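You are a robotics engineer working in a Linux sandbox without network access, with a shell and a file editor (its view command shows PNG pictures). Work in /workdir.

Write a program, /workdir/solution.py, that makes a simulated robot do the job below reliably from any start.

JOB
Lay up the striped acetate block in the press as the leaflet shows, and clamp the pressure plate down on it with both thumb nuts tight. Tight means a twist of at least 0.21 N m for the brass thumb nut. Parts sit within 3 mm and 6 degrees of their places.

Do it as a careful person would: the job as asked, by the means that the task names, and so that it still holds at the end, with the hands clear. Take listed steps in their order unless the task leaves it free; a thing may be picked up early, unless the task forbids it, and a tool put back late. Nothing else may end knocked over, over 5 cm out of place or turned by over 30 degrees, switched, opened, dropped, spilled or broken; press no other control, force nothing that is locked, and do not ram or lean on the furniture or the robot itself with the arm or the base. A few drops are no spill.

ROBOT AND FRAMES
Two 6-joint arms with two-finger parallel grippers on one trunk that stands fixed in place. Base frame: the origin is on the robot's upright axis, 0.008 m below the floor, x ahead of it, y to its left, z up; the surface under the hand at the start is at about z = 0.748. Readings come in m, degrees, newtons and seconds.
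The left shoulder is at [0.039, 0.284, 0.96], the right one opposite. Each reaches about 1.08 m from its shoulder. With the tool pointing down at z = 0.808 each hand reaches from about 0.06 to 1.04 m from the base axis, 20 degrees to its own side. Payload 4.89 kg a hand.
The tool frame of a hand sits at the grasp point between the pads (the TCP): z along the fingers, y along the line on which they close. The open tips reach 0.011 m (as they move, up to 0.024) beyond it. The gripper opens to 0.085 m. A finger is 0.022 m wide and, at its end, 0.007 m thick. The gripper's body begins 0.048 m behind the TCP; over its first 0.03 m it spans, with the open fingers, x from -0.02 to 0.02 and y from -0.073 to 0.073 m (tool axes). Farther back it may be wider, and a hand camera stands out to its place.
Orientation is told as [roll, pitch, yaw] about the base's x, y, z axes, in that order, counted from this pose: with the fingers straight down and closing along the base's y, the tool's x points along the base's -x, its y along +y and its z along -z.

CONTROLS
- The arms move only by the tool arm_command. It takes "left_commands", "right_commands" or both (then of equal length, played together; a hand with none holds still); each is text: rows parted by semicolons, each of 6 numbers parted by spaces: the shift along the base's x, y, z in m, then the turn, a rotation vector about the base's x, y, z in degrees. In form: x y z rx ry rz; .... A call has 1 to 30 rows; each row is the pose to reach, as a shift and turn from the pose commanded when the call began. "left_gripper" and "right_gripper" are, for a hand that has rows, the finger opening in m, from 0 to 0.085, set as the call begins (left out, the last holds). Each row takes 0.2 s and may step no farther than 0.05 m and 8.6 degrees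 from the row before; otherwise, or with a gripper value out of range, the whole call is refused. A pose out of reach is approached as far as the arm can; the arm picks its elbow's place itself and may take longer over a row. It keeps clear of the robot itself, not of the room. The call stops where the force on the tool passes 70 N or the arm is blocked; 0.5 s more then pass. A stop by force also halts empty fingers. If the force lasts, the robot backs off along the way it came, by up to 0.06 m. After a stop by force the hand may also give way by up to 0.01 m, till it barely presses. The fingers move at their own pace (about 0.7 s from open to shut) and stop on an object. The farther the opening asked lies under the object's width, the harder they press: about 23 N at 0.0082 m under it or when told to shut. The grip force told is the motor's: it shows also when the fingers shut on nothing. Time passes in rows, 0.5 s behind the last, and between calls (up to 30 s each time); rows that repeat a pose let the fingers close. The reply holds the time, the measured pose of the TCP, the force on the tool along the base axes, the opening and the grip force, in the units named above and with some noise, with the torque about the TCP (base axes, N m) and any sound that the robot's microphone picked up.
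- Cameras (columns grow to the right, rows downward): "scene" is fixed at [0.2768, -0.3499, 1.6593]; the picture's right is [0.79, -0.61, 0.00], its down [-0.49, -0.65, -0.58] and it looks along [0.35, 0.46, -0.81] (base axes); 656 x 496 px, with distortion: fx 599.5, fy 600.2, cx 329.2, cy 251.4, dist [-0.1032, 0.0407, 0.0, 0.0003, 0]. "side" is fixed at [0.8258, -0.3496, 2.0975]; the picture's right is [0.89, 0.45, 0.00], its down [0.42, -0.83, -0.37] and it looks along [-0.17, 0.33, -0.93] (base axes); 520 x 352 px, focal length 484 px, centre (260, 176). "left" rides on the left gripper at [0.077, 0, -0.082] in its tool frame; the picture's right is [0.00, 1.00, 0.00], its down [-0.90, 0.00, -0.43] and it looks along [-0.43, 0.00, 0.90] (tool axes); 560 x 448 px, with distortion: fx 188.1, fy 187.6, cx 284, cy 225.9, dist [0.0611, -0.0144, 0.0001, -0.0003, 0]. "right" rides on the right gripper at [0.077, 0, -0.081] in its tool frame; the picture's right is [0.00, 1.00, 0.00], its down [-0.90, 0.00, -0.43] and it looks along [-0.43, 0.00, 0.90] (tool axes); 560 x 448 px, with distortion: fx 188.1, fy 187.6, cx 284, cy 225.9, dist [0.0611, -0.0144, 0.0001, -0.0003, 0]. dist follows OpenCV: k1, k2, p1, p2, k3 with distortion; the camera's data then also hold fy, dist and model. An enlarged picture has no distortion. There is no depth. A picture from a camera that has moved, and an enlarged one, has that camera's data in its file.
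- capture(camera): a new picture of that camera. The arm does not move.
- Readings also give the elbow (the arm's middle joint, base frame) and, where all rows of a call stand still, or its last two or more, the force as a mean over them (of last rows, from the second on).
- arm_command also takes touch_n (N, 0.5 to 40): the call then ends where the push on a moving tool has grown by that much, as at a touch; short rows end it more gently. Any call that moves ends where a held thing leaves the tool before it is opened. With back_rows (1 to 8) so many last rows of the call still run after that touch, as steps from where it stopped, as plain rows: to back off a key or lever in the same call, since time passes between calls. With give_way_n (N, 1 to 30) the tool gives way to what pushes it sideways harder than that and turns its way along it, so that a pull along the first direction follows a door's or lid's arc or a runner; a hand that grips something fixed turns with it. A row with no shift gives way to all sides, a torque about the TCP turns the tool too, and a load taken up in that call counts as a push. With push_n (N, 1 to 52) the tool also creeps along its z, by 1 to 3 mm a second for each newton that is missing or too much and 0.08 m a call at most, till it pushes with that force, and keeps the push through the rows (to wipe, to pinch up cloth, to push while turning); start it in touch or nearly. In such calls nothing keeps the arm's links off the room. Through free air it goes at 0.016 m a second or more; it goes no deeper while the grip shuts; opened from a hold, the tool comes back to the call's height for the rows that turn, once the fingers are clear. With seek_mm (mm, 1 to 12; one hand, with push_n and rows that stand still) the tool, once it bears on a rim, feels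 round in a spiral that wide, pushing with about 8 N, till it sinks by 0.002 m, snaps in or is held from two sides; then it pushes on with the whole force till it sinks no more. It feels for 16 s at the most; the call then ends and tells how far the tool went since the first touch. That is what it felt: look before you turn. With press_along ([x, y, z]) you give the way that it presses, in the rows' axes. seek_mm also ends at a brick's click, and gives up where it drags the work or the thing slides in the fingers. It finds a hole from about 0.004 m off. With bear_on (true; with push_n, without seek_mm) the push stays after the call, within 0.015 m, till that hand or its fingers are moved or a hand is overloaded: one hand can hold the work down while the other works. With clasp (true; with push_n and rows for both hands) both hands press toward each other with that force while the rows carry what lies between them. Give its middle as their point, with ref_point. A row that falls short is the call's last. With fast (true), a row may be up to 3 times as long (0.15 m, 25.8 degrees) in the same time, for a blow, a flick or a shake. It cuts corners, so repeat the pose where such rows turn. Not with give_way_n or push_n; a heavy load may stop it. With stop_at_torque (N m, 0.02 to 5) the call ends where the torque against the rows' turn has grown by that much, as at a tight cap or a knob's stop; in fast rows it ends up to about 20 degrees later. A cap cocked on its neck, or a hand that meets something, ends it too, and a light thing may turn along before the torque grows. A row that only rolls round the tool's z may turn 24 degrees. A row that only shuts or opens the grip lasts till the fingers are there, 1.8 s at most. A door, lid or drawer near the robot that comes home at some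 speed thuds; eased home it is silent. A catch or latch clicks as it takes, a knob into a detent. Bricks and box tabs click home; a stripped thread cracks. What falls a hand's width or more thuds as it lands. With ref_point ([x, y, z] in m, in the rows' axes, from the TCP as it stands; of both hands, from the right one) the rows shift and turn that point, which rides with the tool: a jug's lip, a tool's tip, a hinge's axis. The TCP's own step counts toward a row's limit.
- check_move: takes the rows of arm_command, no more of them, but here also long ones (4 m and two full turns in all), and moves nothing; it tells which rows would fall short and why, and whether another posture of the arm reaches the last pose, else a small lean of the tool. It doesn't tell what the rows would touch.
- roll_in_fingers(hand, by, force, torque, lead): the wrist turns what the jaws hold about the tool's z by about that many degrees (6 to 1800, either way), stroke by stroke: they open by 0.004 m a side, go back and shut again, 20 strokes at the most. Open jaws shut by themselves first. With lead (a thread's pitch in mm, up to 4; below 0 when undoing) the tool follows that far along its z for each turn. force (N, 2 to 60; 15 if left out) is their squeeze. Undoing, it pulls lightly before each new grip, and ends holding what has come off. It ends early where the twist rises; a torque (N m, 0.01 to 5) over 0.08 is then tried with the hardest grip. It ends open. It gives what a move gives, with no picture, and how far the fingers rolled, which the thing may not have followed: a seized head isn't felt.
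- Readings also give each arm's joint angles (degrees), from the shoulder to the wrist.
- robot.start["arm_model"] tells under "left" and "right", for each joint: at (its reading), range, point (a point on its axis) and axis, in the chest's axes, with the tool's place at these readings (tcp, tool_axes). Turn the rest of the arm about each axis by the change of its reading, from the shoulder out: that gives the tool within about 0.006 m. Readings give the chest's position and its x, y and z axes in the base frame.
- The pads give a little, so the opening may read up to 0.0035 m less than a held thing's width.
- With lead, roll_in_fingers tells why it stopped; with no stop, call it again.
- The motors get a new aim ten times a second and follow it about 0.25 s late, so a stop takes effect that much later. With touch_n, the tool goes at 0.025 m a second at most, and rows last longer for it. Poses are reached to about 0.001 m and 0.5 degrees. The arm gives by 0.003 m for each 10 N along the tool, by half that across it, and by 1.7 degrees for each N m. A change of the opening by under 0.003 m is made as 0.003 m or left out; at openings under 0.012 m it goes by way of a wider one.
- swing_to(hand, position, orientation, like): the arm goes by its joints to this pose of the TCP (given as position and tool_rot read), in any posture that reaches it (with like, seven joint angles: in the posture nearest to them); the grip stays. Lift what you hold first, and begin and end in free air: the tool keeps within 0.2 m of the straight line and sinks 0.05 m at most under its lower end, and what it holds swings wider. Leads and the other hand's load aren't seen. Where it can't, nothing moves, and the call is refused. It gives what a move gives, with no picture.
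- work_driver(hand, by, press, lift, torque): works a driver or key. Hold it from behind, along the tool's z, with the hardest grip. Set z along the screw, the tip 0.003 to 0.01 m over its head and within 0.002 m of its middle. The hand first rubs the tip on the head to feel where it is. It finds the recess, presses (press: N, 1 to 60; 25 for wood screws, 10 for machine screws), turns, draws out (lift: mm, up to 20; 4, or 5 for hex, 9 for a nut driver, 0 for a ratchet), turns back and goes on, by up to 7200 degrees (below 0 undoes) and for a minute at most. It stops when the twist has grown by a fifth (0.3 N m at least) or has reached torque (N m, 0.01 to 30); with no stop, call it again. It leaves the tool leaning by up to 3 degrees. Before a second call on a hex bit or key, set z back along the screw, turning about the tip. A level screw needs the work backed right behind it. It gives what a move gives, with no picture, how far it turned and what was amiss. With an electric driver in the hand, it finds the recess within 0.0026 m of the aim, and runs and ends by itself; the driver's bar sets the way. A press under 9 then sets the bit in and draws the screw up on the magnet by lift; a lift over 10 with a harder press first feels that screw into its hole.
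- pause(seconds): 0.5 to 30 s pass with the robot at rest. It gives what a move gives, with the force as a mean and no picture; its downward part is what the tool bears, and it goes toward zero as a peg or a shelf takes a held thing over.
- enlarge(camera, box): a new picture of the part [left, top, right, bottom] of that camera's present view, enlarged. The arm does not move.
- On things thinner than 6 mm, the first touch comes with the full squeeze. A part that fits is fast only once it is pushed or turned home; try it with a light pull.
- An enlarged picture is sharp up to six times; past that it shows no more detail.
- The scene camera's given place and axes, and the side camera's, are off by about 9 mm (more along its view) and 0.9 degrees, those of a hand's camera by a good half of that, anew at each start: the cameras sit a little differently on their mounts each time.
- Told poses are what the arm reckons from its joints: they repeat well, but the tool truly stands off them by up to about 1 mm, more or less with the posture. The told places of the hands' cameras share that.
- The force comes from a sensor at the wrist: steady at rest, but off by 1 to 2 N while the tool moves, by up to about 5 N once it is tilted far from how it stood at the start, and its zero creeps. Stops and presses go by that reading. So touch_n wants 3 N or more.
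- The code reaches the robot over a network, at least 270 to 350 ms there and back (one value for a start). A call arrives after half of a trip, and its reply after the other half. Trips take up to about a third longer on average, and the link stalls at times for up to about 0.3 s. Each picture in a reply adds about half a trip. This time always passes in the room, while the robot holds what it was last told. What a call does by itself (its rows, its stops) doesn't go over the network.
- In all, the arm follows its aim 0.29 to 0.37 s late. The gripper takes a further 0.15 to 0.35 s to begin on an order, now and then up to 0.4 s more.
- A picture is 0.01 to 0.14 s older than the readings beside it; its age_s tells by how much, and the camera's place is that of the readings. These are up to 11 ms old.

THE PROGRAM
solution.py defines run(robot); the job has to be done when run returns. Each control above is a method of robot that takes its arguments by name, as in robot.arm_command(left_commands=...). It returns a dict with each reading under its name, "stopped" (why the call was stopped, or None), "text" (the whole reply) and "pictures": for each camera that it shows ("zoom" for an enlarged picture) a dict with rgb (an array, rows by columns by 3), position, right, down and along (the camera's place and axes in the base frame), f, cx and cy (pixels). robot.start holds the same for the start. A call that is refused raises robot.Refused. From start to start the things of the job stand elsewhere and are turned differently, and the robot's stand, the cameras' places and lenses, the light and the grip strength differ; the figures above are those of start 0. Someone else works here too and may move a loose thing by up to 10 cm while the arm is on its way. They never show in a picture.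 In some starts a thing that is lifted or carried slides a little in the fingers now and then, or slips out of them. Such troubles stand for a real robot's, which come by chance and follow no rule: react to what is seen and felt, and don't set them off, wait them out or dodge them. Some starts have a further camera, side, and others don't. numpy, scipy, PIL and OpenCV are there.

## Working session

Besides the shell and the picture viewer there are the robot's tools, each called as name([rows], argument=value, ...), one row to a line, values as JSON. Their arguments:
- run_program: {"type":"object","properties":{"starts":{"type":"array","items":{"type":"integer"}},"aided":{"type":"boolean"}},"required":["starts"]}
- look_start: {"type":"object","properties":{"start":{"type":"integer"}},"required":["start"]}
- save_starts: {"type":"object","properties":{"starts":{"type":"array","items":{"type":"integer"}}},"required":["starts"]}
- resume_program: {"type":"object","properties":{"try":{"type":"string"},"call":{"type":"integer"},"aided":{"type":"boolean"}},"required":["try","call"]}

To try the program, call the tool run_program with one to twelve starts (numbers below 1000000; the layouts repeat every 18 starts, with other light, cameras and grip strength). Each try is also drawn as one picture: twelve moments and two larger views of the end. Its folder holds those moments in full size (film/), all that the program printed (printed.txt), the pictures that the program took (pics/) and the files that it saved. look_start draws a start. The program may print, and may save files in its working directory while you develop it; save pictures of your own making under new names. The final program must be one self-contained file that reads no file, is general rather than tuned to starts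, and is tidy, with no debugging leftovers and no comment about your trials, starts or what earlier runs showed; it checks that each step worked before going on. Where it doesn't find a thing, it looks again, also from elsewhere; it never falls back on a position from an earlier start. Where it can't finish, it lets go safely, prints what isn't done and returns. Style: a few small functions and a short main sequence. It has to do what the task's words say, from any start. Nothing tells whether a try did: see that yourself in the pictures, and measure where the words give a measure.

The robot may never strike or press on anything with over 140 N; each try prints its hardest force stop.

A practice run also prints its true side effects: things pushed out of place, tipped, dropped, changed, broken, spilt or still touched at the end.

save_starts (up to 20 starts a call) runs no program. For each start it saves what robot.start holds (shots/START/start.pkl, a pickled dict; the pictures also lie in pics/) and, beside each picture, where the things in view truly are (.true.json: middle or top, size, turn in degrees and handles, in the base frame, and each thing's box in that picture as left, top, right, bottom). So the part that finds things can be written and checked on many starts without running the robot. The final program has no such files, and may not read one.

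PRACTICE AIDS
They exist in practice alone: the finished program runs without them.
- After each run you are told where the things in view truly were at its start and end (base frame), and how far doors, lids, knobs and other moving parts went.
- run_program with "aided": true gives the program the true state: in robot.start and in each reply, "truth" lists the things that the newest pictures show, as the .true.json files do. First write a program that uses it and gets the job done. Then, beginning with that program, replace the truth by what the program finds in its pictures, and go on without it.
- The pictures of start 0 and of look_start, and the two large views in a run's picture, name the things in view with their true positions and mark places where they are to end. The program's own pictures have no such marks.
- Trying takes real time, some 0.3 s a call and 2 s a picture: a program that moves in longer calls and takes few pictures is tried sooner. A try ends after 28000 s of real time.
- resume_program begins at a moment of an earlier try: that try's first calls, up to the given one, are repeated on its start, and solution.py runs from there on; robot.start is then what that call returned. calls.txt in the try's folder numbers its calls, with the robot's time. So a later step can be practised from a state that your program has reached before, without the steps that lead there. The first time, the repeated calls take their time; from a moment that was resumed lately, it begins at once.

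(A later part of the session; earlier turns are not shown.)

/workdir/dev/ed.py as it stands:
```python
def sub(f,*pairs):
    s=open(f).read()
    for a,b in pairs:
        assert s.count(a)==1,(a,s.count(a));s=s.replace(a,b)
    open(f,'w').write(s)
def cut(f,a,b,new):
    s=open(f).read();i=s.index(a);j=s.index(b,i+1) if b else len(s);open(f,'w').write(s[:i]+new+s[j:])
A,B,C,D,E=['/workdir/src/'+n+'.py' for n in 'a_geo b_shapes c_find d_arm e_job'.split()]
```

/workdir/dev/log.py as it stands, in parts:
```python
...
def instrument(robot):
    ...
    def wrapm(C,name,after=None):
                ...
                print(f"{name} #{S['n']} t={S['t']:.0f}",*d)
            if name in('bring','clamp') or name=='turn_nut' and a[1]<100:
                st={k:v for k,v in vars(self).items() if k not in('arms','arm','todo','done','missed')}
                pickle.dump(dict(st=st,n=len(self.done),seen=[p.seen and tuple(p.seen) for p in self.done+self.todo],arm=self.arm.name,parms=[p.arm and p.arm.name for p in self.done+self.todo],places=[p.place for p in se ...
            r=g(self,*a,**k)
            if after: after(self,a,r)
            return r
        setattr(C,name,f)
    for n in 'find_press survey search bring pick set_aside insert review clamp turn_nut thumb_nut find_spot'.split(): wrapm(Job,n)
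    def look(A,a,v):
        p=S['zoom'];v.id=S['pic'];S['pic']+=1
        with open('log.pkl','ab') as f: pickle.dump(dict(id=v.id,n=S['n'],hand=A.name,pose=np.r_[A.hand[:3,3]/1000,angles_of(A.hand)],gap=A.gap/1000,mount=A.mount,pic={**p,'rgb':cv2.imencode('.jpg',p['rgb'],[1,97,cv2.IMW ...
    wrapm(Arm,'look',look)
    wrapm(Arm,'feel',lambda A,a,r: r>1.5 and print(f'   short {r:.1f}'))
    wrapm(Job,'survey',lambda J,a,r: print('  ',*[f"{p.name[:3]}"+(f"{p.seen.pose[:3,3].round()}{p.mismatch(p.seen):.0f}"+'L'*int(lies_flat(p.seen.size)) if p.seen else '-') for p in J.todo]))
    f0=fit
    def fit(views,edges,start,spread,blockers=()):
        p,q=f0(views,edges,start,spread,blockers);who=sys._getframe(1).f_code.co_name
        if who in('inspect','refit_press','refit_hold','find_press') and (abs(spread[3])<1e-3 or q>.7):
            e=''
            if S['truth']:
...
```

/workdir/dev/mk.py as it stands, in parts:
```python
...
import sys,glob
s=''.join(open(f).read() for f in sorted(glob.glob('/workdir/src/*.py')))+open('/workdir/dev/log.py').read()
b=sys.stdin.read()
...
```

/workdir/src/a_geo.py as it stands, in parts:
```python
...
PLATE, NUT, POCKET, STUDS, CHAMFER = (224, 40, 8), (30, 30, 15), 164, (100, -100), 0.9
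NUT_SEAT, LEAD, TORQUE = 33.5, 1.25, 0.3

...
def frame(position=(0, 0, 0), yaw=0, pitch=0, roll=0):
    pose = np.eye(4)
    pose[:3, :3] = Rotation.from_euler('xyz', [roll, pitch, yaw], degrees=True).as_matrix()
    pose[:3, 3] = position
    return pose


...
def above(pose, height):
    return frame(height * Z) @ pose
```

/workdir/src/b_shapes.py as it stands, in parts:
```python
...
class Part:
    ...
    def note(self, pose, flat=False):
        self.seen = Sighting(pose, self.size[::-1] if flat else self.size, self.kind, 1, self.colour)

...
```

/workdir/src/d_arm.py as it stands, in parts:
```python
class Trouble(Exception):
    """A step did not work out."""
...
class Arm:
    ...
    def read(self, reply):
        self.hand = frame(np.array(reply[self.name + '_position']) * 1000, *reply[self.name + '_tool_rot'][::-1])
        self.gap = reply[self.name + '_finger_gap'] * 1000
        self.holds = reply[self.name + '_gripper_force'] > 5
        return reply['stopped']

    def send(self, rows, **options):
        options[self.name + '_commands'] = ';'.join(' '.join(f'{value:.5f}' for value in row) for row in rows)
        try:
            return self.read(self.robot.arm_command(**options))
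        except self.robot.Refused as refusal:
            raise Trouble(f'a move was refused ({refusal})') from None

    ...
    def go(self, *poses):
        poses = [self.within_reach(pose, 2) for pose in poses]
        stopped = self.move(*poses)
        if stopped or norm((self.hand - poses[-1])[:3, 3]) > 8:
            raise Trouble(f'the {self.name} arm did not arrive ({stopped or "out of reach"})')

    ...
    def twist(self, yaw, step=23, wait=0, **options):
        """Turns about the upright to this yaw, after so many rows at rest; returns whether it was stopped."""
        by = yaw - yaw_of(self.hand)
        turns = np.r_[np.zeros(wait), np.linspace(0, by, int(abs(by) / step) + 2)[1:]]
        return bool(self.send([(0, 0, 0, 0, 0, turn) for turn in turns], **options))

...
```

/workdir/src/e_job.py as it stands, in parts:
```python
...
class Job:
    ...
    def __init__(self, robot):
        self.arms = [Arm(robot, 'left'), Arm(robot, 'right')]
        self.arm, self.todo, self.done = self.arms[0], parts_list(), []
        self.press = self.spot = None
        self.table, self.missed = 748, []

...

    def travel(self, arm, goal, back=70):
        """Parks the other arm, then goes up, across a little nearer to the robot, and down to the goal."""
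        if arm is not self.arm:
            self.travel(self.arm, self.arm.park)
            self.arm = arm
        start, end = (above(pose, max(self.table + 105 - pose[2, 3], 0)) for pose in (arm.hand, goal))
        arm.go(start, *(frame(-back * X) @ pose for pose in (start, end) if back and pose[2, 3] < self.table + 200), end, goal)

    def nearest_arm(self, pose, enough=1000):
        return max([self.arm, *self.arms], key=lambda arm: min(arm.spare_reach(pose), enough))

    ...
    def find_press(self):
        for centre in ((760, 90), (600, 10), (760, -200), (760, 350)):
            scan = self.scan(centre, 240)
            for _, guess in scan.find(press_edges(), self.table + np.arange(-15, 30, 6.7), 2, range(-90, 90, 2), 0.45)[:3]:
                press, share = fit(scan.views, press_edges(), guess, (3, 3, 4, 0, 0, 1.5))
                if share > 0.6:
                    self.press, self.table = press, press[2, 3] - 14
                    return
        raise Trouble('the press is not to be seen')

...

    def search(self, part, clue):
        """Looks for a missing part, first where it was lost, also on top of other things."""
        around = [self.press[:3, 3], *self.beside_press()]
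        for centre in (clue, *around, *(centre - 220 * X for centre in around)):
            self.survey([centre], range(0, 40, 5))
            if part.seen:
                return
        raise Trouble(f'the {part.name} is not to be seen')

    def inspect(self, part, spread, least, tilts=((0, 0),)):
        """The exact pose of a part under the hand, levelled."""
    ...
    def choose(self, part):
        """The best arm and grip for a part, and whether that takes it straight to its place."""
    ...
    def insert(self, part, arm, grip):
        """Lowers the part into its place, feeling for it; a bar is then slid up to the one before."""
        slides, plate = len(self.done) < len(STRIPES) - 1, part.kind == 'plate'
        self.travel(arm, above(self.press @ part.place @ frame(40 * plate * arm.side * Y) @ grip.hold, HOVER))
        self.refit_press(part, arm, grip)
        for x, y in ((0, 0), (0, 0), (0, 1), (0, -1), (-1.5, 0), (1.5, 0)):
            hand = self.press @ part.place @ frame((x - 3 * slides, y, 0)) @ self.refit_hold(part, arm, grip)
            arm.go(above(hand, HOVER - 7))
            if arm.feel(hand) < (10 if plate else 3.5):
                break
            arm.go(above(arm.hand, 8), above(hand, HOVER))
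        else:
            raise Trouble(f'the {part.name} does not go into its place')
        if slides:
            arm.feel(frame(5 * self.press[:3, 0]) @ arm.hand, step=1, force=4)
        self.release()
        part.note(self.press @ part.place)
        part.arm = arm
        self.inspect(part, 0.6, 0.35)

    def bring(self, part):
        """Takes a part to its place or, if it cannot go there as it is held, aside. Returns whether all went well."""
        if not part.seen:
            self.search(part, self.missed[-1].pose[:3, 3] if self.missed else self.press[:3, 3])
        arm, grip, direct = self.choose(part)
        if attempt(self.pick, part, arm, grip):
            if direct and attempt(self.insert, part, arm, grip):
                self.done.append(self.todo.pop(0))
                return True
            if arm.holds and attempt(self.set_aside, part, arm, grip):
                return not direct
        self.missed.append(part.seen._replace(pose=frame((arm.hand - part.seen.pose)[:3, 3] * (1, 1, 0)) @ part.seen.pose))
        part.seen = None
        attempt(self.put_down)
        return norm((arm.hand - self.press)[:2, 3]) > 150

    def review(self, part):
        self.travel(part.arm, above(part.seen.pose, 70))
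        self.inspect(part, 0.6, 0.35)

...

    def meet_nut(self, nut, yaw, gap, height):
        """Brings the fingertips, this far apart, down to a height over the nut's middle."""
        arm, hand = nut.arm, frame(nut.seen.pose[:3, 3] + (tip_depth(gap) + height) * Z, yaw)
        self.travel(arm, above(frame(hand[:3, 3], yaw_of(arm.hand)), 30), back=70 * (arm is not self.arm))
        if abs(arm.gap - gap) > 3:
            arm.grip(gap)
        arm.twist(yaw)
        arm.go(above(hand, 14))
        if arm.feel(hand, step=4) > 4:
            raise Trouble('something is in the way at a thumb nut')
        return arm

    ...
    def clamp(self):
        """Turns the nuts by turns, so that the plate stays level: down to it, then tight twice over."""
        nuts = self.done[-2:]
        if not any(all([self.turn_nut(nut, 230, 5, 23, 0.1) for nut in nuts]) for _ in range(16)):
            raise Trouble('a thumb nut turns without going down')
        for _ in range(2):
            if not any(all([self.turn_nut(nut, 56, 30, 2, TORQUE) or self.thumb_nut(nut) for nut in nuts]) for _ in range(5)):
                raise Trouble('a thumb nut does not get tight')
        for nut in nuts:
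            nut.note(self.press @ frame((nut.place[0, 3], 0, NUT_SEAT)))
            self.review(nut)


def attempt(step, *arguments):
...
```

resume_program(try="017_start40", call=571, aided=true)

```text
start 40: the program ran to its end; ended at 1348 s after 156 calls; force stops 0; side effects: none; picture: runs/019_start40/film.png
truly, at the start (base frame, m): acetate press middle [0.782, -0.033, 0.776], turned -20.0 degrees; black acetate bar middle [0.728, -0.378, 0.763], turned -97.0 degrees; cream acetate bar middle [0.787, 0.219, 0.763], turned -97.0 degrees; brown acetate bar middle [0.808, -0.385, 0.763], turned -93.0 degrees; orange acetate bar middle [0.872, 0.254, 0.763], turned -99.0 degrees; teal acetate bar middle [0.799, 0.31, 0.763], turned -97.0 degrees; red acetate bar middle [0.78, -0.322, 0.763], turned 124.0 degrees; yellow acetate bar middle [0.79, 0.164, 0.763], turned 126.0 degrees; red acetate bar middle [0.793, 0.264, 0.763], turned -97.0 degrees; teal acetate bar middle [0.844, -0.163, 0.758], turned 117.0 degrees; orange acetate bar middle [0.859, 0.095, 0.763], turned 80.0 degrees; brown acetate bar middle [0.858, 0.212, 0.763], turned -83.0 degrees; cream acetate bar middle [0.801, -0.238, 0.763], turned -159.0 degrees; black acetate bar middle [0.855, -0.334, 0.763], turned -18.0 degrees; pressure plate middle [0.951, 0.198, 0.768], turned -97.0 degrees; brass thumb nut middle [0.902, -0.293, 0.761], turned -95.0 degrees
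truly, at the end (base frame, m): acetate press middle [0.782, -0.034, 0.776], turned -20.0 degrees; black acetate bar middle [0.853, -0.059, 0.772], turned 160.0 degrees; cream acetate bar middle [0.841, -0.056, 0.772], turned 160.0 degrees; brown acetate bar middle [0.83, -0.052, 0.772], turned 160.0 degrees; orange acetate bar middle [0.818, -0.047, 0.772], turned 160.0 degrees; teal acetate bar middle [0.807, -0.043, 0.772], turned 160.0 degrees; red acetate bar middle [0.796, -0.039, 0.772], turned 160.0 degrees; yellow acetate bar middle [0.783, -0.035, 0.772], turned 160.0 degrees; red acetate bar middle [0.77, -0.029, 0.772], turned 160.0 degrees; teal acetate bar middle [0.759, -0.025, 0.772], turned 160.0 degrees; orange acetate bar middle [0.748, -0.022, 0.772], turned -20.0 degrees; brown acetate bar middle [0.736, -0.017, 0.772], turned -20.0 degrees; cream acetate bar middle [0.725, -0.013, 0.772], turned 160.0 degrees; black acetate bar middle [0.712, -0.008, 0.772], turned -20.0 degrees; pressure plate middle [0.782, -0.033, 0.785], turned 160.0 degrees; brass thumb nut middle [0.688, 0.001, 0.796], turned 168.0 degrees
```

```bash
cd /workdir && cat runs/019_start40/out.txt | sed 's/(right hand).*//; s/(.aceta[^)]*\], /P /; s/(.press[^)]*\], /L /' | cut -c1-200
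```

```text
   TRUTH [P -20.0, 0), L 160.0, 0), ('brass', [688.0, 1.0, 796.0], -116.0, 0)]
turn_nut #6 t=1074 thumb nut 56 30 2 0.3
   #12 r {'gripper': 0.0} [876.5 -69.  814.1   0.    0.2  27.9] F [0.4, -1.9, 1.0] T -0.02 gap 30.0 27.0 
   #13 r {'_torque': 0.3} [876.  -68.5 814.   -0.3   0.1 -27.3] F [-1.7, -1.2, 0.7] T 0.17 gap 29.7 26.9 
   TRUTH [P -20.0, 0), L 160.0, 0), ('brass', [688.0, 1.0, 796.0], -116.0, 0)]
turn_nut #17 t=1098 thumb nut 56 30 2 0.3
   #23 r {'gripper': 0.0} [688.1   0.2 815.2  -0.3   0.1  27.9] F [0.6, -2.2, 1.7] T -0.01 gap 30.0 26.9 
   #24 r {'_torque': 0.3} [687.8   1.2 814.7  -0.4  -0.3 -27.3] F [0.2, -1.9, 0.5] T 0.24 gap 29.7 26.3 
   TRUTH [P -20.0, 0), L 160.0, 0), ('brass', [688.0, 1.0, 796.0], -161.0, 0)]
turn_nut #28 t=1122 thumb nut 56 30 2 0.3
   #34 r {'gripper': 0.0} [876.7 -68.9 814.7   0.2  -0.2  27.9] F [0.5, -1.8, 0.3] T 0.01 gap 29.7 26.2 
   #35 r {'_torque': 0.3} [875.8 -68.3 814.    0.1  -0.2 -27.7] F [-1.1, -3.0, 0.8] T 0.19 gap 29.7 27.1 
   TRUTH [P -20.0, 0), L 160.0, 0), ('brass', [688.0, 1.0, 796.0], -161.0, 0)]
turn_nut #39 t=1147 thumb nut 56 30 2 0.3
   #45 r {'gripper': 0.0} [688.5   0.4 814.6  -0.1  -0.2  27.7] F [0.6, -1.2, 1.0] T 0.08 gap 29.7 26.7 
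   #46 r {'_torque': 0.3} [687.8   1.2 814.3  -0.1  -0.1 -27.5] F [0.0, 0.8, 0.7] T 0.2 gap 30.0 26.9 
   TRUTH [P -20.0, 0), L 160.0, 0), ('brass', [688.0, 1.0, 796.0], -172.0, 0)]
thumb_nut #50 t=1172 thumb nut
   #55 r {'touch_n': 5} [876.4 -67.6 829.5   0.3  -0.1  14.2] F [-0.2, 0.6, 1.4] T 0.01 gap 14.5 0.1 stopped in row 4 
   short 2.9
   #56 r {'push_n': 48, '_torque': 0.3} [877.1 -67.4 829.4  -0.3  -0.2  13.7] F [-1.8, -0.7, 3.4] T 0.03 gap 14.5 0.1 stopped in row 9 
   TRUTH [P -20.0, 0), L 160.0, 0), ('brass', [688.0, 1.0, 796.0], -172.0, 0)]
thumb_nut #58 t=1186 thumb nut
   #62 r {'touch_n': 5} [687.9   1.4 829.   -0.2   0.1  14.1] F [-0.2, 0.6, 1.6] T 0.0 gap 14.5 0.0 stopped in row 4 
   short 2.3
   #63 r {'push_n': 48, '_torque': 0.3} [689.1   2.  828.8  -0.2   0.   -1. ] F [-3.5, -1.2, 8.3] T 0.04 gap 12.5 0.1 stopped in row 15 
   TRUTH [P -20.0, 0), L 160.0, 0), ('brass', [688.0, 1.0, 796.0], 173.0, 0)]
thumb_nut #65 t=1200 thumb nut
   #69 r {'touch_n': 5} [875.7 -67.3 829.4   0.3   0.3  13.9] F [0.0, 0.7, 1.3] T 0.02 gap 15.2 0.0 stopped in row 4 
   short 2.8
   #70 r {'push_n': 48, '_torque': 0.3} [876.3 -67.3 829.   -0.2   0.   13.8] F [-0.6, 0.2, 1.5] T -0.01 gap 24.4 0.4 stopped in row 9 
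   TRUTH [P -20.0, 0), L 160.0, 0), ('brass', [688.0, 1.0, 796.0], 173.0, 0)]
thumb_nut #72 t=1212 thumb nut
   #76 r {'touch_n': 5} [687.7   1.4 829.    0.4   0.   13.8] F [-0.5, 0.6, 1.2] T -0.01 gap 14.5 0.1 stopped in row 4 
   short 2.3
   #77 r {'push_n': 48, '_torque': 0.3} [688.5   2.1 828.9  -0.2  -0.1  11.5] F [-0.4, 0.1, 5.0] T 0.03 gap 14.5 0.1 stopped in row 9 
   TRUTH [P -20.0, 0), L 160.0, 0), ('brass', [688.0, 1.0, 796.0], 170.0, 0)]
thumb_nut #79 t=1223 thumb nut
   #83 r {'touch_n': 5} [876.1 -67.2 829.4  -0.1   0.1  13.6] F [-0.4, 0.7, 1.1] T 0.02 gap 14.5 0.0 stopped in row 4 
   short 2.8
   #84 r {'push_n': 48, '_torque': 0.3} [876.8 -66.9 829.3  -0.3  -0.2  12.9] F [-1.3, -0.5, 3.8] T 0.04 gap 14.5 0.0 stopped in row 9 
   TRUTH [P -20.0, 0), L 160.0, 0), ('brass', [688.0, 1.0, 796.0], 170.0, 0)]
thumb_nut #86 t=1235 thumb nut
   #90 r {'touch_n': 5} [687.5   1.4 829.    0.2   0.1  13.9] F [0.3, 0.3, 1.1] T 0.01 gap 14.9 0.0 stopped in row 4 
   short 2.4
   #91 r {'push_n': 48, '_torque': 0.3} [688.3   1.7 829.    0.   -0.3  11.9] F [-1.9, -0.5, 4.8] T 0.04 gap 14.5 0.0 stopped in row 9 
   TRUTH [P -20.0, 0), L 160.0, 0), ('brass', [688.0, 1.0, 796.0], 167.0, 0)]
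review #93 t=1246 thumb nut
   fit inspect pic0 q=0.66 [ 1.9 -0.5  1.1  0.   0.   0. ] black [27.  -0.5 23.8] 0
review #96 t=1252 thumb nut
   fit inspect pic1 q=0.71 [ 1.9  0.2  1.  -0.   0.   0. ] brass [ 1.7  0.4 -0.4] 0
   #103 r {'touch_n': 5} [875.9 -67.  829.2   0.    0.1  -0.1] F [-0.4, 0.6, 1.2] T 0.0 gap 14.9 0.1 stopped in row 4 
   short 2.6
   #104 r {'push_n': 48, '_torque': 0.1} [876.4 -66.9 829.2   0.   -0.3  -0.2] F [-1.5, 0.6, 4.6] T -0.02 gap 14.5 0.0 stopped in row 8 
   TRUTH [P -20.0, 0), L 160.0, 0), ('brass', [688.0, 1.0, 796.0], 167.0, 0)]
   #110 r {'touch_n': 5} [876.  -67.5 829.3   0.3   0.1  -0.1] F [-0.3, 0.8, 1.4] T 0.01 gap 14.9 0.3 stopped in row 4 
   short 2.7
   #111 r {'push_n': 48, '_torque': 0.15} [876.4 -66.8 829.3  -0.2   0.   -0.2] F [0.3, 0.6, 2.8] T -0.01 gap 14.5 0.1 stopped in row 8 
   TRUTH [P -20.0, 0), L 160.0, 0), ('brass', [688.0, 1.0, 796.0], 167.0, 0)]
   short 2.7
   #118 r {'push_n': 48, '_torque': 0.2} [876.2 -66.6 829.3  -0.4  -0.4  -0.1] F [-0.2, 0.5, 5.4] T -0.02 gap 14.5 0.0 stopped in row 9 
   TRUTH [P -20.0, 0), L 160.0, 0), ('brass', [688.0, 1.0, 796.0], 167.0, 0)]
   #124 r {'touch_n': 5} [876.  -67.7 829.5   0.    0.1   0. ] F [-0.8, 0.9, 1.2] T 0.0 gap 14.5 0.1 stopped in row 4 
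   short 2.9
   #125 r {'push_n': 48, '_torque': 0.25} [876.7 -67.3 829.3  -0.2  -0.3  -0.1] F [-0.3, 0.5, 3.7] T 0.0 gap 14.5 0.0 stopped in row 9 
   TRUTH [P -20.0, 0), L 160.0, 0), ('brass', [688.0, 1.0, 796.0], 167.0, 0)]
   #131 r {'touch_n': 5} [688.1   0.4 829.1   0.3   0.1  -0.4] F [-0.5, 0.8, 1.1] T 0.01 gap 14.9 0.0 stopped in row 4 
   short 2.6
   #132 r {'push_n': 48, '_torque': 0.1} [688.8   0.4 828.8  -0.1  -0.1  -0.5] F [-3.3, -0.6, 3.9] T 0.03 gap 16.8 0.0 stopped in row 9 
   TRUTH [P -20.0, 0), L 160.0, 0), ('brass', [688.0, 1.0, 796.0], 167.0, 0)]
   short 2.2
   #139 r {'push_n': 48, '_torque': 0.15} [688.3   1.9 828.7   0.   -0.2   0.2] F [-1.6, 1.0, 4.5] T 0.02 gap 10.9 0.4 stopped in row 9 
   TRUTH [P -20.0, 0), L 160.0, 0), ('brass', [688.0, 1.0, 796.0], 167.0, 0)]
   #145 r {'touch_n': 5} [688.6   1.5 828.8   0.   -0.2  -0.3] F [-0.3, 0.7, 0.4] T 0.01 gap 14.5 0.0 stopped in row 4 
   short 2.3
   #146 r {'push_n': 48, '_torque': 0.2} [689.4   2.2 829.2  -0.3  -0.1  -0.2] F [0.3, 0.0, 3.9] T -0.02 gap 14.5 0.1 stopped in row 9 
   TRUTH [P -20.0, 0), L 160.0, 0), ('brass', [688.0, 1.0, 796.0], 168.0, 0)]
   #152 r {'touch_n': 5} [688.3   1.2 828.9   0.3  -0.1  -0.1] F [-0.6, 0.6, 1.7] T 0.01 gap 14.9 0.1 stopped in row 4 
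   short 2.3
   #153 r {'push_n': 48, '_torque': 0.25} [689.1   1.7 828.8  -0.1  -0.2   0. ] F [-1.4, -2.9, 6.4] T 0.05 gap 10.6 0.1 stopped in row 9 
   TRUTH [P -20.0, 0), L 160.0, 0), ('brass', [688.0, 1.0, 796.0], 168.0, 0)]
END real 542
```

```bash
cd /workdir && python - <<'EOF'
exec(open('/workdir/dev/ed.py').read())
sub(A,("33.5, 1.25, 0.3","33.5, 1.25, 0.28"))
sub(D,("returns whether it was stopped.\"\"\"\n        by","returns whether the torque stopped it.\"\"\"\n        by"),
("return bool(self.send([(0, 0, 0, 0, 0, turn) for turn in turns], **options))","return 'torque' in (self.send([(0, 0, 0, 0, 0, turn) for turn in turns], **options) or '')"))
cut(E,"    def bring(","    def meet_nut(",'''    def check(self, part):
        part.note(self.press @ part.place)
        self.travel(part.arm, above(part.seen.pose, 70), back=70 * (part.arm is not self.arm))
        self.inspect(part, 0.8, 0.35)

    def review(self):
        """When a part will not go in: finds the press anew, and takes back the last parts if they are out of place."""
        attempt(self.find_press)
        while self.done and not attempt(self.check, self.done[-1]):
            self.todo.insert(0, self.done.pop())
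            self.todo[0].seen, self.clue = None, self.press

    def bring(self, part):
        """Takes a part to its place, or else aside for a new grip; one that is lost is looked for."""
        if not part.seen:
            self.search(part)
        arm, grip, direct = self.choose(part)
        if attempt(self.pick, part, arm, grip):
            if direct and attempt(self.insert, part, arm, grip):
                self.done.append(self.todo.pop(0))
                return
            if arm.holds and attempt(self.set_aside, part, arm, grip):
                if direct:
                    self.review()
                return
        self.missed.append(part.seen)
        part.seen, self.clue = None, arm.hand
        attempt(self.put_down)

    def assemble(self):
        for _ in range(60):
            self.bring(self.todo[0])
            if not self.todo:
                return
        raise Trouble(f'the {self.todo[0].name} could not be put in its place')

''')
sub(E,("""        part.note(self.press @ part.place)
        part.arm = arm
        self.inspect(part, 0.6, 0.35)
""","""        part.arm = arm
        self.check(part)
"""),("""            nut.note(self.press @ frame((nut.place[0, 3], 0, NUT_SEAT)))
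            self.review(nut)
""","""            nut.place[2, 3] = NUT_SEAT
            self.check(nut)
"""),("self.press = self.spot = None","self.press = self.spot = self.clue = None"),
("self.press, self.table = press, press[2, 3] - 14","self.press, self.clue, self.table = press, press, press[2, 3] - 14"),
("def search(self, part, clue):","def search(self, part):"),("for centre in (clue, *around","for centre in (self.clue[:3, 3], *around"),
("above(part.seen.pose, 70), back=70 * (part.arm is not self.arm))","above(part.seen.pose, 70))"),
(", 30), back=70 * (arm is not self.arm))",", 30))"))
cut(E,"    def travel(","    def nearest_arm(",'''    def travel(self, arm, goal):
        """Parks the other arm, then goes up, across and down to the goal; loads go round the front of the press."""
        if arm is not self.arm:
            self.travel(self.arm, self.arm.park)
            self.arm = arm
        start, end = (above(pose, max(self.table + 105 - pose[2, 3], 0)) for pose in (arm.hand, goal))
        arm.go(start, *(frame(-70 * X) @ pose for pose in (start, end) if arm.holds), end, goal)

''')
EOF
ls runs/017_start40/film
```

```text
00_0s.png
01_39s.png
02_82s.png
03_127s.png
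04_188s.png
05_266s.png
06_369s.png
07_509s.png
08_704s.png
09_827s.png
10_968s.png
11_1085s.png
```

View /workdir/runs/017_start40/film.png

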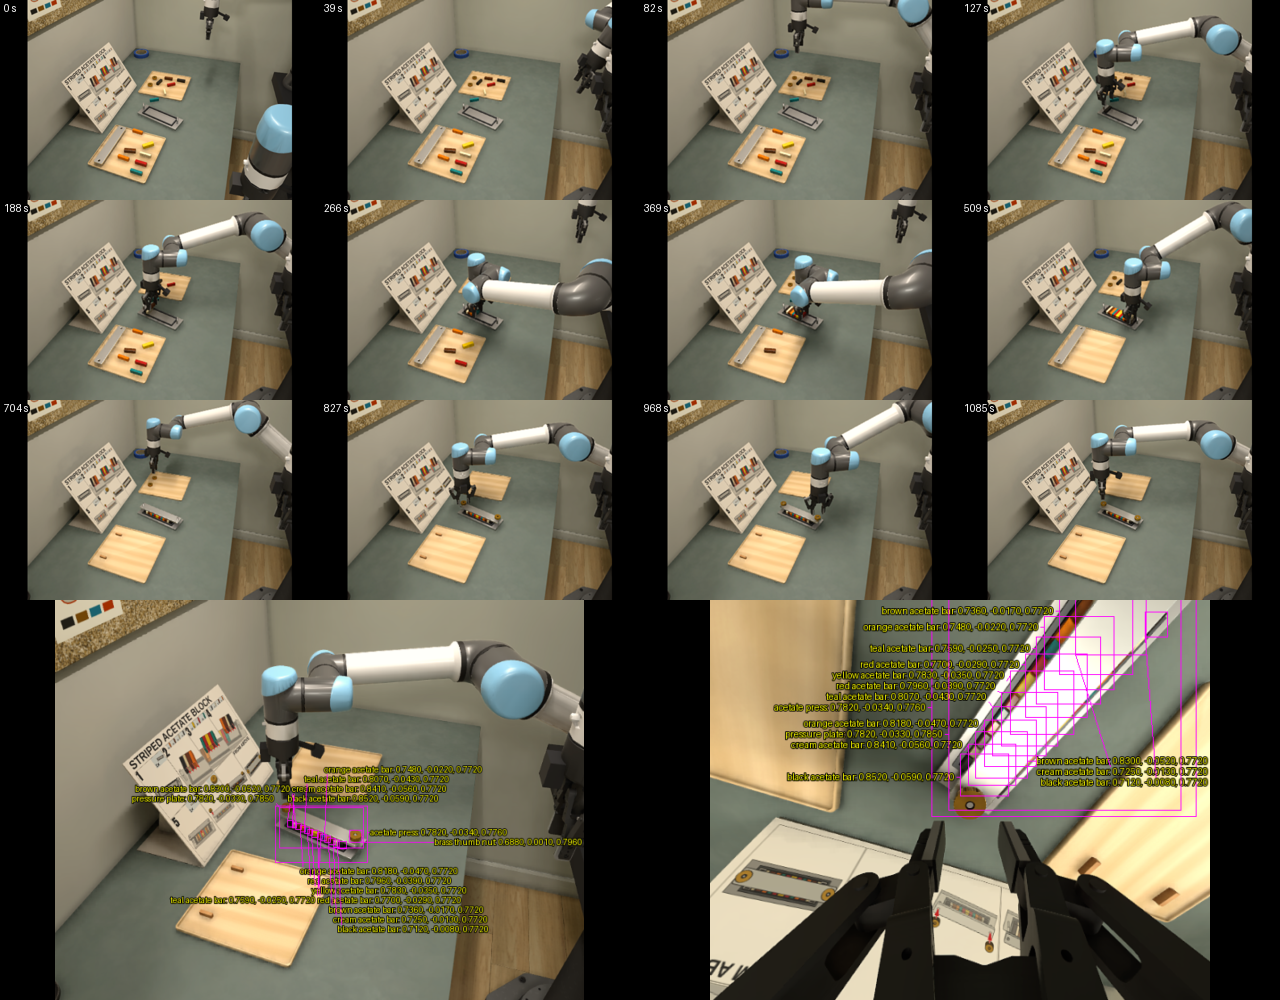

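```bash
cd /workdir && python - <<'EOF'
exec(open('/workdir/dev/ed.py').read())
sub(E,("across and down to the goal; loads go round the front of the press.","across well in front of the leaflet, and down to the goal."),
("""        arm.go(start, *(frame(-70 * X) @ pose for pose in (start, end) if arm.holds), end, goal)
""","""        detour = [frame(-70 * X) @ pose for pose in (start, end) if pose[2, 3] < self.table + 200]
        arm.go(start, *(detour if abs(end - start)[1, 3] > 100 else ()), end, goal)
"""))
sub('dev/log.py',("insert review clamp","insert check review clamp"),("    wrapm(Arm,'look',look)","    wrapm(Arm,'look',look);wrapm(Arm,'twist',lambda A,a,r:0)"))
EOF
cat src/*.py dev/log.py > solution.py; python -m pyflakes solution.py 2>/dev/null | head; python -c "import solution"; ls v | head -60 | tr '\n' ' '
```

```text
a.png b.png scenes0.png scenes1.png scenes2.png 
```

run_program(starts=[5,9,12,13,15,37,0,2], aided=true)

```text
start 5: the program ran to its end; ended at 1339 s after 666 calls; force stops 0; side effects: none; picture: runs/020_start5/film.png
truly, at the start (base frame, m): acetate press middle [0.783, 0.156, 0.771], turned -81.0 degrees; black acetate bar middle [0.776, -0.185, 0.758], turned -86.0 degrees; cream acetate bar middle [0.684, 0.251, 0.753], turned 105.0 degrees; brown acetate bar middle [0.856, -0.176, 0.758], turned -82.0 degrees; orange acetate bar middle [0.78, 0.472, 0.758], turned -89.0 degrees; teal acetate bar middle [0.697, 0.513, 0.758], turned -87.0 degrees; red acetate bar middle [0.802, -0.047, 0.758], turned -86.0 degrees; yellow acetate bar middle [0.708, 0.329, 0.758], turned -89.0 degrees; red acetate bar middle [0.7, 0.467, 0.758], turned -87.0 degrees; teal acetate bar middle [0.874, -0.058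, 0.758], turned -70.0 degrees; orange acetate bar middle [0.777, 0.354, 0.758], turned -104.0 degrees; brown acetate bar middle [0.867, 0.262, 0.753], turned 32.0 degrees; cream acetate bar middle [0.734, -0.118, 0.758], turned -167.0 degrees; black acetate bar middle [0.866, -0.11, 0.758], turned -113.0 degrees; pressure plate middle [0.867, 0.43, 0.763], turned -87.0 degrees; brass thumb nut middle [0.93, -0.068, 0.757], turned -84.0 degrees
truly, at the end (base frame, m): acetate press middle [0.783, 0.156, 0.771], turned -81.0 degrees; black acetate bar middle [0.795, 0.082, 0.767], turned -81.0 degrees; cream acetate bar middle [0.793, 0.094, 0.767], turned 99.0 degrees; brown acetate bar middle [0.776, 0.205, 0.767], turned 99.0 degrees; orange acetate bar middle [0.777, 0.192, 0.767], turned -81.0 degrees; teal acetate bar middle [0.779, 0.181, 0.767], turned -81.0 degrees; red acetate bar middle [0.781, 0.169, 0.767], turned -81.0 degrees; yellow acetate bar middle [0.783, 0.156, 0.767], turned -81.0 degrees; red acetate bar middle [0.786, 0.142, 0.767], turned -81.0 degrees; teal acetate bar middle [0.788, 0.13, 0.767], turned 99.0 degrees; orange acetate bar middle [0.789, 0.119, 0.767], turned 99.0 degrees; brown acetate bar middle [0.791, 0.106, 0.767], turned -81.0 degrees; cream acetate bar middle [0.774, 0.217, 0.767], turned 99.0 degrees; black acetate bar middle [0.771, 0.23, 0.767], turned 99.0 degrees; pressure plate middle [0.783, 0.156, 0.78], turned -81.0 degrees; brass thumb nut middle [0.767, 0.255, 0.792], turned 85.0 degrees

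start 9: the program ran to its end; ended at 1481 s after 831 calls; force stops 0; side effects: none; picture: runs/020_start9/film.png
truly, at the start (base frame, m): acetate press middle [0.823, 0.193, 0.765], turned 19.0 degrees; black acetate bar middle [0.771, -0.137, 0.752], turned -85.0 degrees; cream acetate bar middle [0.71, 0.456, 0.752], turned 48.0 degrees; brown acetate bar middle [0.85, -0.127, 0.752], turned -81.0 degrees; orange acetate bar middle [0.776, 0.508, 0.752], turned -88.0 degrees; teal acetate bar middle [0.692, 0.548, 0.752], turned -86.0 degrees; red acetate bar middle [0.732, 0.019, 0.752], turned 118.0 degrees; yellow acetate bar middle [0.789, 0.361, 0.752], turned 125.0 degrees; red acetate bar middle [0.696, 0.502, 0.752], turned -86.0 degrees; teal acetate bar middle [0.85, 0.09, 0.747], turned 25.0 degrees; orange acetate bar middle [0.719, 0.392, 0.752], turned -23.0 degrees; brown acetate bar middle [0.803, 0.469, 0.752], turned -78.0 degrees; cream acetate bar middle [0.804, -0.072, 0.752], turned 47.0 degrees; black acetate bar middle [0.876, -0.073, 0.752], turned 41.0 degrees; pressure plate middle [0.864, 0.468, 0.757], turned -86.0 degrees; brass thumb nut middle [0.922, -0.018, 0.75], turned -83.0 degrees
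truly, at the end (base frame, m): acetate press middle [0.823, 0.193, 0.765], turned 19.0 degrees; black acetate bar middle [0.771, -0.137, 0.752], turned -85.0 degrees; cream acetate bar middle [0.883, 0.214, 0.761], turned -161.0 degrees; brown acetate bar middle [0.568, 0.105, 0.745], turned 90.0 degrees; orange acetate bar middle [0.789, 0.181, 0.761], turned 19.0 degrees; teal acetate bar middle [0.848, 0.202, 0.761], turned 19.0 degrees; red acetate bar middle [0.837, 0.198, 0.761], turned -161.0 degrees; yellow acetate bar middle [0.824, 0.193, 0.761], turned -161.0 degrees; red acetate bar middle [0.811, 0.188, 0.761], turned 19.0 degrees; teal acetate bar middle [0.8, 0.185, 0.761], turned 19.0 degrees; orange acetate bar middle [0.859, 0.206, 0.761], turned 19.0 degrees; brown acetate bar middle [0.872, 0.21, 0.761], turned 19.0 degrees; cream acetate bar middle [0.804, -0.072, 0.752], turned 47.0 degrees; black acetate bar middle [0.894, 0.217, 0.761], turned 19.0 degrees; pressure plate middle [0.864, 0.468, 0.757], turned -86.0 degrees; brass thumb nut middle [0.922, -0.018, 0.75], turned -83.0 degrees

start 12: the program ran to its end; ended at 1183 s after 602 calls; force stops 0; side effects: none; picture: runs/020_start12/film.png
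truly, at the start (base frame, m): acetate press middle [0.784, 0.155, 0.769], turned 10.0 degrees; black acetate bar middle [0.779, -0.214, 0.756], turned -88.0 degrees; cream acetate bar middle [0.746, 0.39, 0.756], turned -87.0 degrees; brown acetate bar middle [0.859, -0.209, 0.756], turned -84.0 degrees; orange acetate bar middle [0.823, 0.441, 0.756], turned -89.0 degrees; teal acetate bar middle [0.741, 0.482, 0.756], turned -87.0 degrees; red acetate bar middle [0.812, -0.043, 0.756], turned 109.0 degrees; yellow acetate bar middle [0.819, 0.306, 0.756], turned -75.0 degrees; red acetate bar middle [0.744, 0.436, 0.756], turned -87.0 degrees; teal acetate bar middle [0.871, -0.105, 0.756], turned 71.0 degrees; orange acetate bar middle [0.831, 0.387, 0.756], turned 68.0 degrees; brown acetate bar middle [0.749, 0.344, 0.756], turned -87.0 degrees; cream acetate bar middle [0.736, 0.022, 0.751], turned -112.0 degrees; black acetate bar middle [0.855, -0.149, 0.756], turned -88.0 degrees; pressure plate middle [0.911, 0.4, 0.761], turned -87.0 degrees; brass thumb nut middle [0.938, -0.103, 0.754], turned -86.0 degrees
truly, at the end (base frame, m): acetate press middle [0.784, 0.155, 0.769], turned 9.0 degrees; black acetate bar middle [0.858, 0.168, 0.765], turned -171.0 degrees; cream acetate bar middle [0.723, 0.145, 0.765], turned 9.0 degrees; brown acetate bar middle [0.735, 0.148, 0.765], turned 9.0 degrees; orange acetate bar middle [0.821, 0.162, 0.765], turned 9.0 degrees; teal acetate bar middle [0.81, 0.159, 0.765], turned 9.0 degrees; red acetate bar middle [0.798, 0.157, 0.765], turned -171.0 degrees; yellow acetate bar middle [0.785, 0.155, 0.765], turned 9.0 degrees; red acetate bar middle [0.771, 0.153, 0.765], turned 9.0 degrees; teal acetate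 bar middle [0.759, 0.151, 0.765], turned 9.0 degrees; orange acetate bar middle [0.748, 0.149, 0.765], turned 9.0 degrees; brown acetate bar middle [0.834, 0.164, 0.765], turned 9.0 degrees; cream acetate bar middle [0.846, 0.165, 0.765], turned -171.0 degrees; black acetate bar middle [0.71, 0.143, 0.765], turned 9.0 degrees; pressure plate middle [0.783, 0.155, 0.778], turned 10.0 degrees; brass thumb nut middle [0.882, 0.172, 0.789], turned -129.0 degrees

start 13: the program ran to its end; ended at 1196 s after 611 calls; force stops 0; side effects: none; picture: runs/020_start13/film.png
truly, at the start (base frame, m): acetate press middle [0.791, 0.154, 0.771], turned -27.0 degrees; black acetate bar middle [0.775, -0.191, 0.758], turned -91.0 degrees; cream acetate bar middle [0.829, 0.32, 0.758], turned -36.0 degrees; brown acetate bar middle [0.855, -0.19, 0.758], turned -87.0 degrees; orange acetate bar middle [0.843, 0.456, 0.758], turned -91.0 degrees; teal acetate bar middle [0.763, 0.501, 0.758], turned -89.0 degrees; red acetate bar middle [0.773, -0.071, 0.758], turned -87.0 degrees; yellow acetate bar middle [0.751, 0.414, 0.758], turned 100.0 degrees; red acetate bar middle [0.763, 0.455, 0.758], turned -89.0 degrees; teal acetate bar middle [0.812, -0.041, 0.758], turned 85.0 degrees; orange acetate bar middle [0.885, 0.344, 0.758], turned 178.0 degrees; brown acetate bar middle [0.751, 0.318, 0.758], turned -24.0 degrees; cream acetate bar middle [0.753, -0.121, 0.758], turned -51.0 degrees; black acetate bar middle [0.854, -0.13, 0.758], turned -91.0 degrees; pressure plate middle [0.929, 0.412, 0.763], turned -89.0 degrees; brass thumb nut middle [0.938, -0.088, 0.757], turned -89.0 degrees
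truly, at the end (base frame, m): acetate press middle [0.79, 0.154, 0.771], turned -27.0 degrees; black acetate bar middle [0.723, 0.187, 0.767], turned 153.0 degrees; cream acetate bar middle [0.735, 0.181, 0.767], turned -26.0 degrees; brown acetate bar middle [0.836, 0.131, 0.767], turned 153.0 degrees; orange acetate bar middle [0.824, 0.136, 0.767], turned 153.0 degrees; teal acetate bar middle [0.814, 0.142, 0.767], turned 153.0 degrees; red acetate bar middle [0.804, 0.147, 0.767], turned -27.0 degrees; yellow acetate bar middle [0.791, 0.154, 0.767], turned 153.0 degrees; red acetate bar middle [0.779, 0.159, 0.767], turned -27.0 degrees; teal acetate bar middle [0.768, 0.165, 0.767], turned -27.0 degrees; orange acetate bar middle [0.758, 0.17, 0.767], turned 153.0 degrees; brown acetate bar middle [0.746, 0.176, 0.767], turned -27.0 degrees; cream acetate bar middle [0.847, 0.126, 0.767], turned -27.0 degrees; black acetate bar middle [0.858, 0.121, 0.767], turned 153.0 degrees; pressure plate middle [0.79, 0.154, 0.78], turned -26.0 degrees; brass thumb nut middle [0.88, 0.109, 0.792], turned -171.0 degrees

start 15: the program ran to its end; ended at 671 s after 371 calls; force stops 0; side effects: none; picture: runs/020_start15/film.png
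truly, at the start (base frame, m): acetate press middle [0.801, 0.144, 0.757], turned -145.0 degrees; black acetate bar middle [0.777, -0.187, 0.744], turned -86.0 degrees; cream acetate bar middle [0.712, 0.4, 0.744], turned -82.0 degrees; brown acetate bar middle [0.856, -0.179, 0.744], turned -82.0 degrees; orange acetate bar middle [0.785, 0.457, 0.744], turned -84.0 degrees; teal acetate bar middle [0.699, 0.491, 0.744], turned -82.0 degrees; red acetate bar middle [0.748, -0.03, 0.744], turned -111.0 degrees; yellow acetate bar middle [0.754, 0.312, 0.744], turned 1.0 degrees; red acetate bar middle [0.706, 0.446, 0.744], turned -82.0 degrees; teal acetate bar middle [0.816, -0.025, 0.744], turned -103.0 degrees; orange acetate bar middle [0.827, 0.411, 0.744], turned -174.0 degrees; brown acetate bar middle [0.779, 0.41, 0.744], turned -84.0 degrees; cream acetate bar middle [0.751, -0.126, 0.744], turned 44.0 degrees; black acetate bar middle [0.85, -0.119, 0.744], turned -86.0 degrees; pressure plate middle [0.875, 0.423, 0.749], turned -82.0 degrees; brass thumb nut middle [0.931, -0.071, 0.743], turned -84.0 degrees
truly, at the end (base frame, m): acetate press middle [0.801, 0.144, 0.757], turned -145.0 degrees; black acetate bar middle [0.741, 0.102, 0.753], turned 35.0 degrees; cream acetate bar middle [0.853, 0.18, 0.753], turned 35.0 degrees; brown acetate bar middle [0.843, 0.173, 0.753], turned -145.0 degrees; orange acetate bar middle [0.772, 0.123, 0.753], turned 35.0 degrees; teal acetate bar middle [0.823, 0.159, 0.753], turned 35.0 degrees; red acetate bar middle [0.791, 0.136, 0.753], turned -145.0 degrees; yellow acetate bar middle [0.802, 0.145, 0.753], turned 35.0 degrees; red acetate bar middle [0.813, 0.153, 0.753], turned 35.0 degrees;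 teal acetate bar middle [0.781, 0.13, 0.753], turned -145.0 degrees; orange acetate bar middle [0.833, 0.166, 0.753], turned -145.0 degrees; brown acetate bar middle [0.761, 0.116, 0.753], turned 35.0 degrees; cream acetate bar middle [0.751, 0.109, 0.753], turned 35.0 degrees; black acetate bar middle [0.863, 0.187, 0.753], turned -145.0 degrees; pressure plate middle [0.801, 0.144, 0.766], turned 35.0 degrees; brass thumb nut middle [0.447, 0.203, 0.738], turned -173.0 degrees

start 37: the program ran to its end; ended at 1339 s after 629 calls; force stops 0; side effects: none; picture: runs/020_start37/film.png
truly, at the start (base frame, m): acetate press middle [0.798, 0.087, 0.769], turned -153.0 degrees; black acetate bar middle [0.738, -0.221, 0.756], turned -90.0 degrees; cream acetate bar middle [0.742, 0.375, 0.756], turned 3.0 degrees; brown acetate bar middle [0.818, -0.218, 0.756], turned -86.0 degrees; orange acetate bar middle [0.796, 0.417, 0.756], turned -93.0 degrees; teal acetate bar middle [0.716, 0.464, 0.756], turned -91.0 degrees; red acetate bar middle [0.725, -0.063, 0.756], turned 46.0 degrees; yellow acetate bar middle [0.714, 0.28, 0.756], turned -93.0 degrees; red acetate bar middle [0.716, 0.418, 0.756], turned -91.0 degrees; teal acetate bar middle [0.806, -0.057, 0.756], turned -115.0 degrees; orange acetate bar middle [0.795, 0.29, 0.756], turned 162.0 degrees; brown acetate bar middle [0.715, 0.326, 0.756], turned -91.0 degrees; cream acetate bar middle [0.736, -0.161, 0.756], turned -86.0 degrees; black acetate bar middle [0.833, -0.12, 0.756], turned -153.0 degrees; pressure plate middle [0.88, 0.37, 0.761], turned -91.0 degrees; brass thumb nut middle [0.9, -0.115, 0.754], turned -88.0 degrees
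truly, at the end (base frame, m): acetate press middle [0.798, 0.086, 0.769], turned -153.0 degrees; black acetate bar middle [0.731, 0.052, 0.764], turned -153.0 degrees; cream acetate bar middle [0.743, 0.059, 0.764], turned 27.0 degrees; brown acetate bar middle [0.843, 0.109, 0.765], turned -153.0 degrees; orange acetate bar middle [0.832, 0.103, 0.765], turned -153.0 degrees; teal acetate bar middle [0.776, 0.076, 0.764], turned -153.0 degrees; red acetate bar middle [0.786, 0.08, 0.764], turned 27.0 degrees; yellow acetate bar middle [0.799, 0.087, 0.764], turned -153.0 degrees; red acetate bar middle [0.811, 0.093, 0.765], turned 27.0 degrees; teal acetate bar middle [0.822, 0.098, 0.765], turned -153.0 degrees; orange acetate bar middle [0.766, 0.07, 0.764], turned -153.0 degrees; brown acetate bar middle [0.754, 0.064, 0.764], turned -153.0 degrees; cream acetate bar middle [0.854, 0.114, 0.765], turned 27.0 degrees; black acetate bar middle [0.864, 0.121, 0.765], turned -153.0 degrees; pressure plate middle [0.798, 0.086, 0.777], turned -153.0 degrees; brass thumb nut middle [0.887, 0.131, 0.789], turned -170.0 degrees

start 0: the program ran to its end; ended at 1266 s after 625 calls; force stops 0; side effects: none; picture: runs/020_start0/film.png
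truly, at the start (base frame, m): acetate press middle [0.618, 0.16, 0.775], turned 168.0 degrees; black acetate bar middle [0.623, -0.159, 0.762], turned -88.0 degrees; cream acetate bar middle [0.658, 0.456, 0.762], turned -117.0 degrees; brown acetate bar middle [0.703, -0.152, 0.762], turned -84.0 degrees; orange acetate bar middle [0.652, 0.492, 0.762], turned -88.0 degrees; teal acetate bar middle [0.569, 0.531, 0.762], turned -86.0 degrees; red acetate bar middle [0.606, -0.008, 0.762], turned -94.0 degrees; yellow acetate bar middle [0.583, 0.348, 0.762], turned -88.0 degrees; red acetate bar middle [0.572, 0.485, 0.762], turned -86.0 degrees; teal acetate bar middle [0.731, -0.009, 0.762], turned -152.0 degrees; orange acetate bar middle [0.7, 0.373, 0.762], turned 177.0 degrees; brown acetate bar middle [0.701, 0.281, 0.757], turned -157.0 degrees; cream acetate bar middle [0.673, -0.051, 0.762], turned -177.0 degrees; black acetate bar middle [0.6, -0.061, 0.762], turned 68.0 degrees; pressure plate middle [0.74, 0.452, 0.767], turned -86.0 degrees; brass thumb nut middle [0.779, -0.046, 0.761], turned -86.0 degrees
truly, at the end (base frame, m): acetate press middle [0.618, 0.159, 0.775], turned 168.0 degrees; black acetate bar middle [0.545, 0.175, 0.771], turned -13.0 degrees; cream acetate bar middle [0.558, 0.172, 0.771], turned 168.0 degrees; brown acetate bar middle [0.57, 0.17, 0.771], turned -12.0 degrees; orange acetate bar middle [0.582, 0.167, 0.771], turned -12.0 degrees; teal acetate bar middle [0.643, 0.154, 0.771], turned -12.0 degrees; red acetate bar middle [0.632, 0.156, 0.771], turned 168.0 degrees; yellow acetate bar middle [0.619, 0.159, 0.771], turned -12.0 degrees; red acetate bar middle [0.605, 0.162, 0.771], turned -12.0 degrees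; teal acetate bar middle [0.594, 0.164, 0.771], turned 168.0 degrees; orange acetate bar middle [0.655, 0.151, 0.771], turned 168.0 degrees; brown acetate bar middle [0.667, 0.148, 0.771], turned 168.0 degrees; cream acetate bar middle [0.679, 0.146, 0.771], turned 168.0 degrees; black acetate bar middle [0.691, 0.144, 0.771], turned -12.0 degrees; pressure plate middle [0.617, 0.159, 0.784], turned -12.0 degrees; brass thumb nut middle [0.715, 0.138, 0.796], turned 161.0 degrees

start 2: the program ran to its end; ended at 1255 s after 616 calls; force stops 0; side effects: none; picture: runs/020_start2/film.png
truly, at the start (base frame, m): acetate press middle [0.741, -0.029, 0.762], turned 33.0 degrees; black acetate bar middle [0.604, -0.377, 0.749], turned -98.0 degrees; cream acetate bar middle [0.69, 0.209, 0.749], turned -118.0 degrees; brown acetate bar middle [0.684, -0.385, 0.749], turned -94.0 degrees; orange acetate bar middle [0.751, 0.264, 0.749], turned -98.0 degrees; teal acetate bar middle [0.676, 0.318, 0.749], turned -96.0 degrees; red acetate bar middle [0.755, -0.232, 0.749], turned -109.0 degrees; yellow acetate bar middle [0.658, 0.135, 0.749], turned -98.0 degrees; red acetate bar middle [0.672, 0.272, 0.749], turned -96.0 degrees; teal acetate bar middle [0.673, -0.238, 0.749], turned 56.0 degrees; orange acetate bar middle [0.764, 0.201, 0.749], turned 125.0 degrees; brown acetate bar middle [0.751, 0.129, 0.749], turned 122.0 degrees; cream acetate bar middle [0.595, -0.277, 0.749], turned -19.0 degrees; black acetate bar middle [0.587, -0.153, 0.744], turned -3.0 degrees; pressure plate middle [0.831, 0.21, 0.754], turned -96.0 degrees; brass thumb nut middle [0.779, -0.295, 0.748], turned -96.0 degrees
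truly, at the end (base frame, m): acetate press middle [0.741, -0.03, 0.762], turned 33.0 degrees; black acetate bar middle [0.804, 0.011, 0.758], turned -147.0 degrees; cream acetate bar middle [0.794, 0.005, 0.758], turned -147.0 degrees; brown acetate bar middle [0.7, -0.056, 0.758], turned -147.0 degrees; orange acetate bar middle [0.711, -0.049, 0.758], turned -147.0 degrees; teal acetate bar middle [0.763, -0.015, 0.758], turned -147.0 degrees; red acetate bar middle [0.73, -0.037, 0.758], turned -147.0 degrees; yellow acetate bar middle [0.742, -0.029, 0.758], turned -147.0 degrees; red acetate bar middle [0.753, -0.021, 0.758], turned -147.0 degrees; teal acetate bar middle [0.72, -0.043, 0.758], turned 33.0 degrees; orange acetate bar middle [0.773, -0.009, 0.758], turned -147.0 degrees; brown acetate bar middle [0.783, -0.001, 0.758], turned -147.0 degrees; cream acetate bar middle [0.69, -0.063, 0.758], turned 33.0 degrees; black acetate bar middle [0.679, -0.07, 0.758], turned 33.0 degrees; pressure plate middle [0.741, -0.03, 0.771], turned -147.0 degrees; brass thumb nut middle [0.657, -0.084, 0.782], turned -153.0 degrees
```

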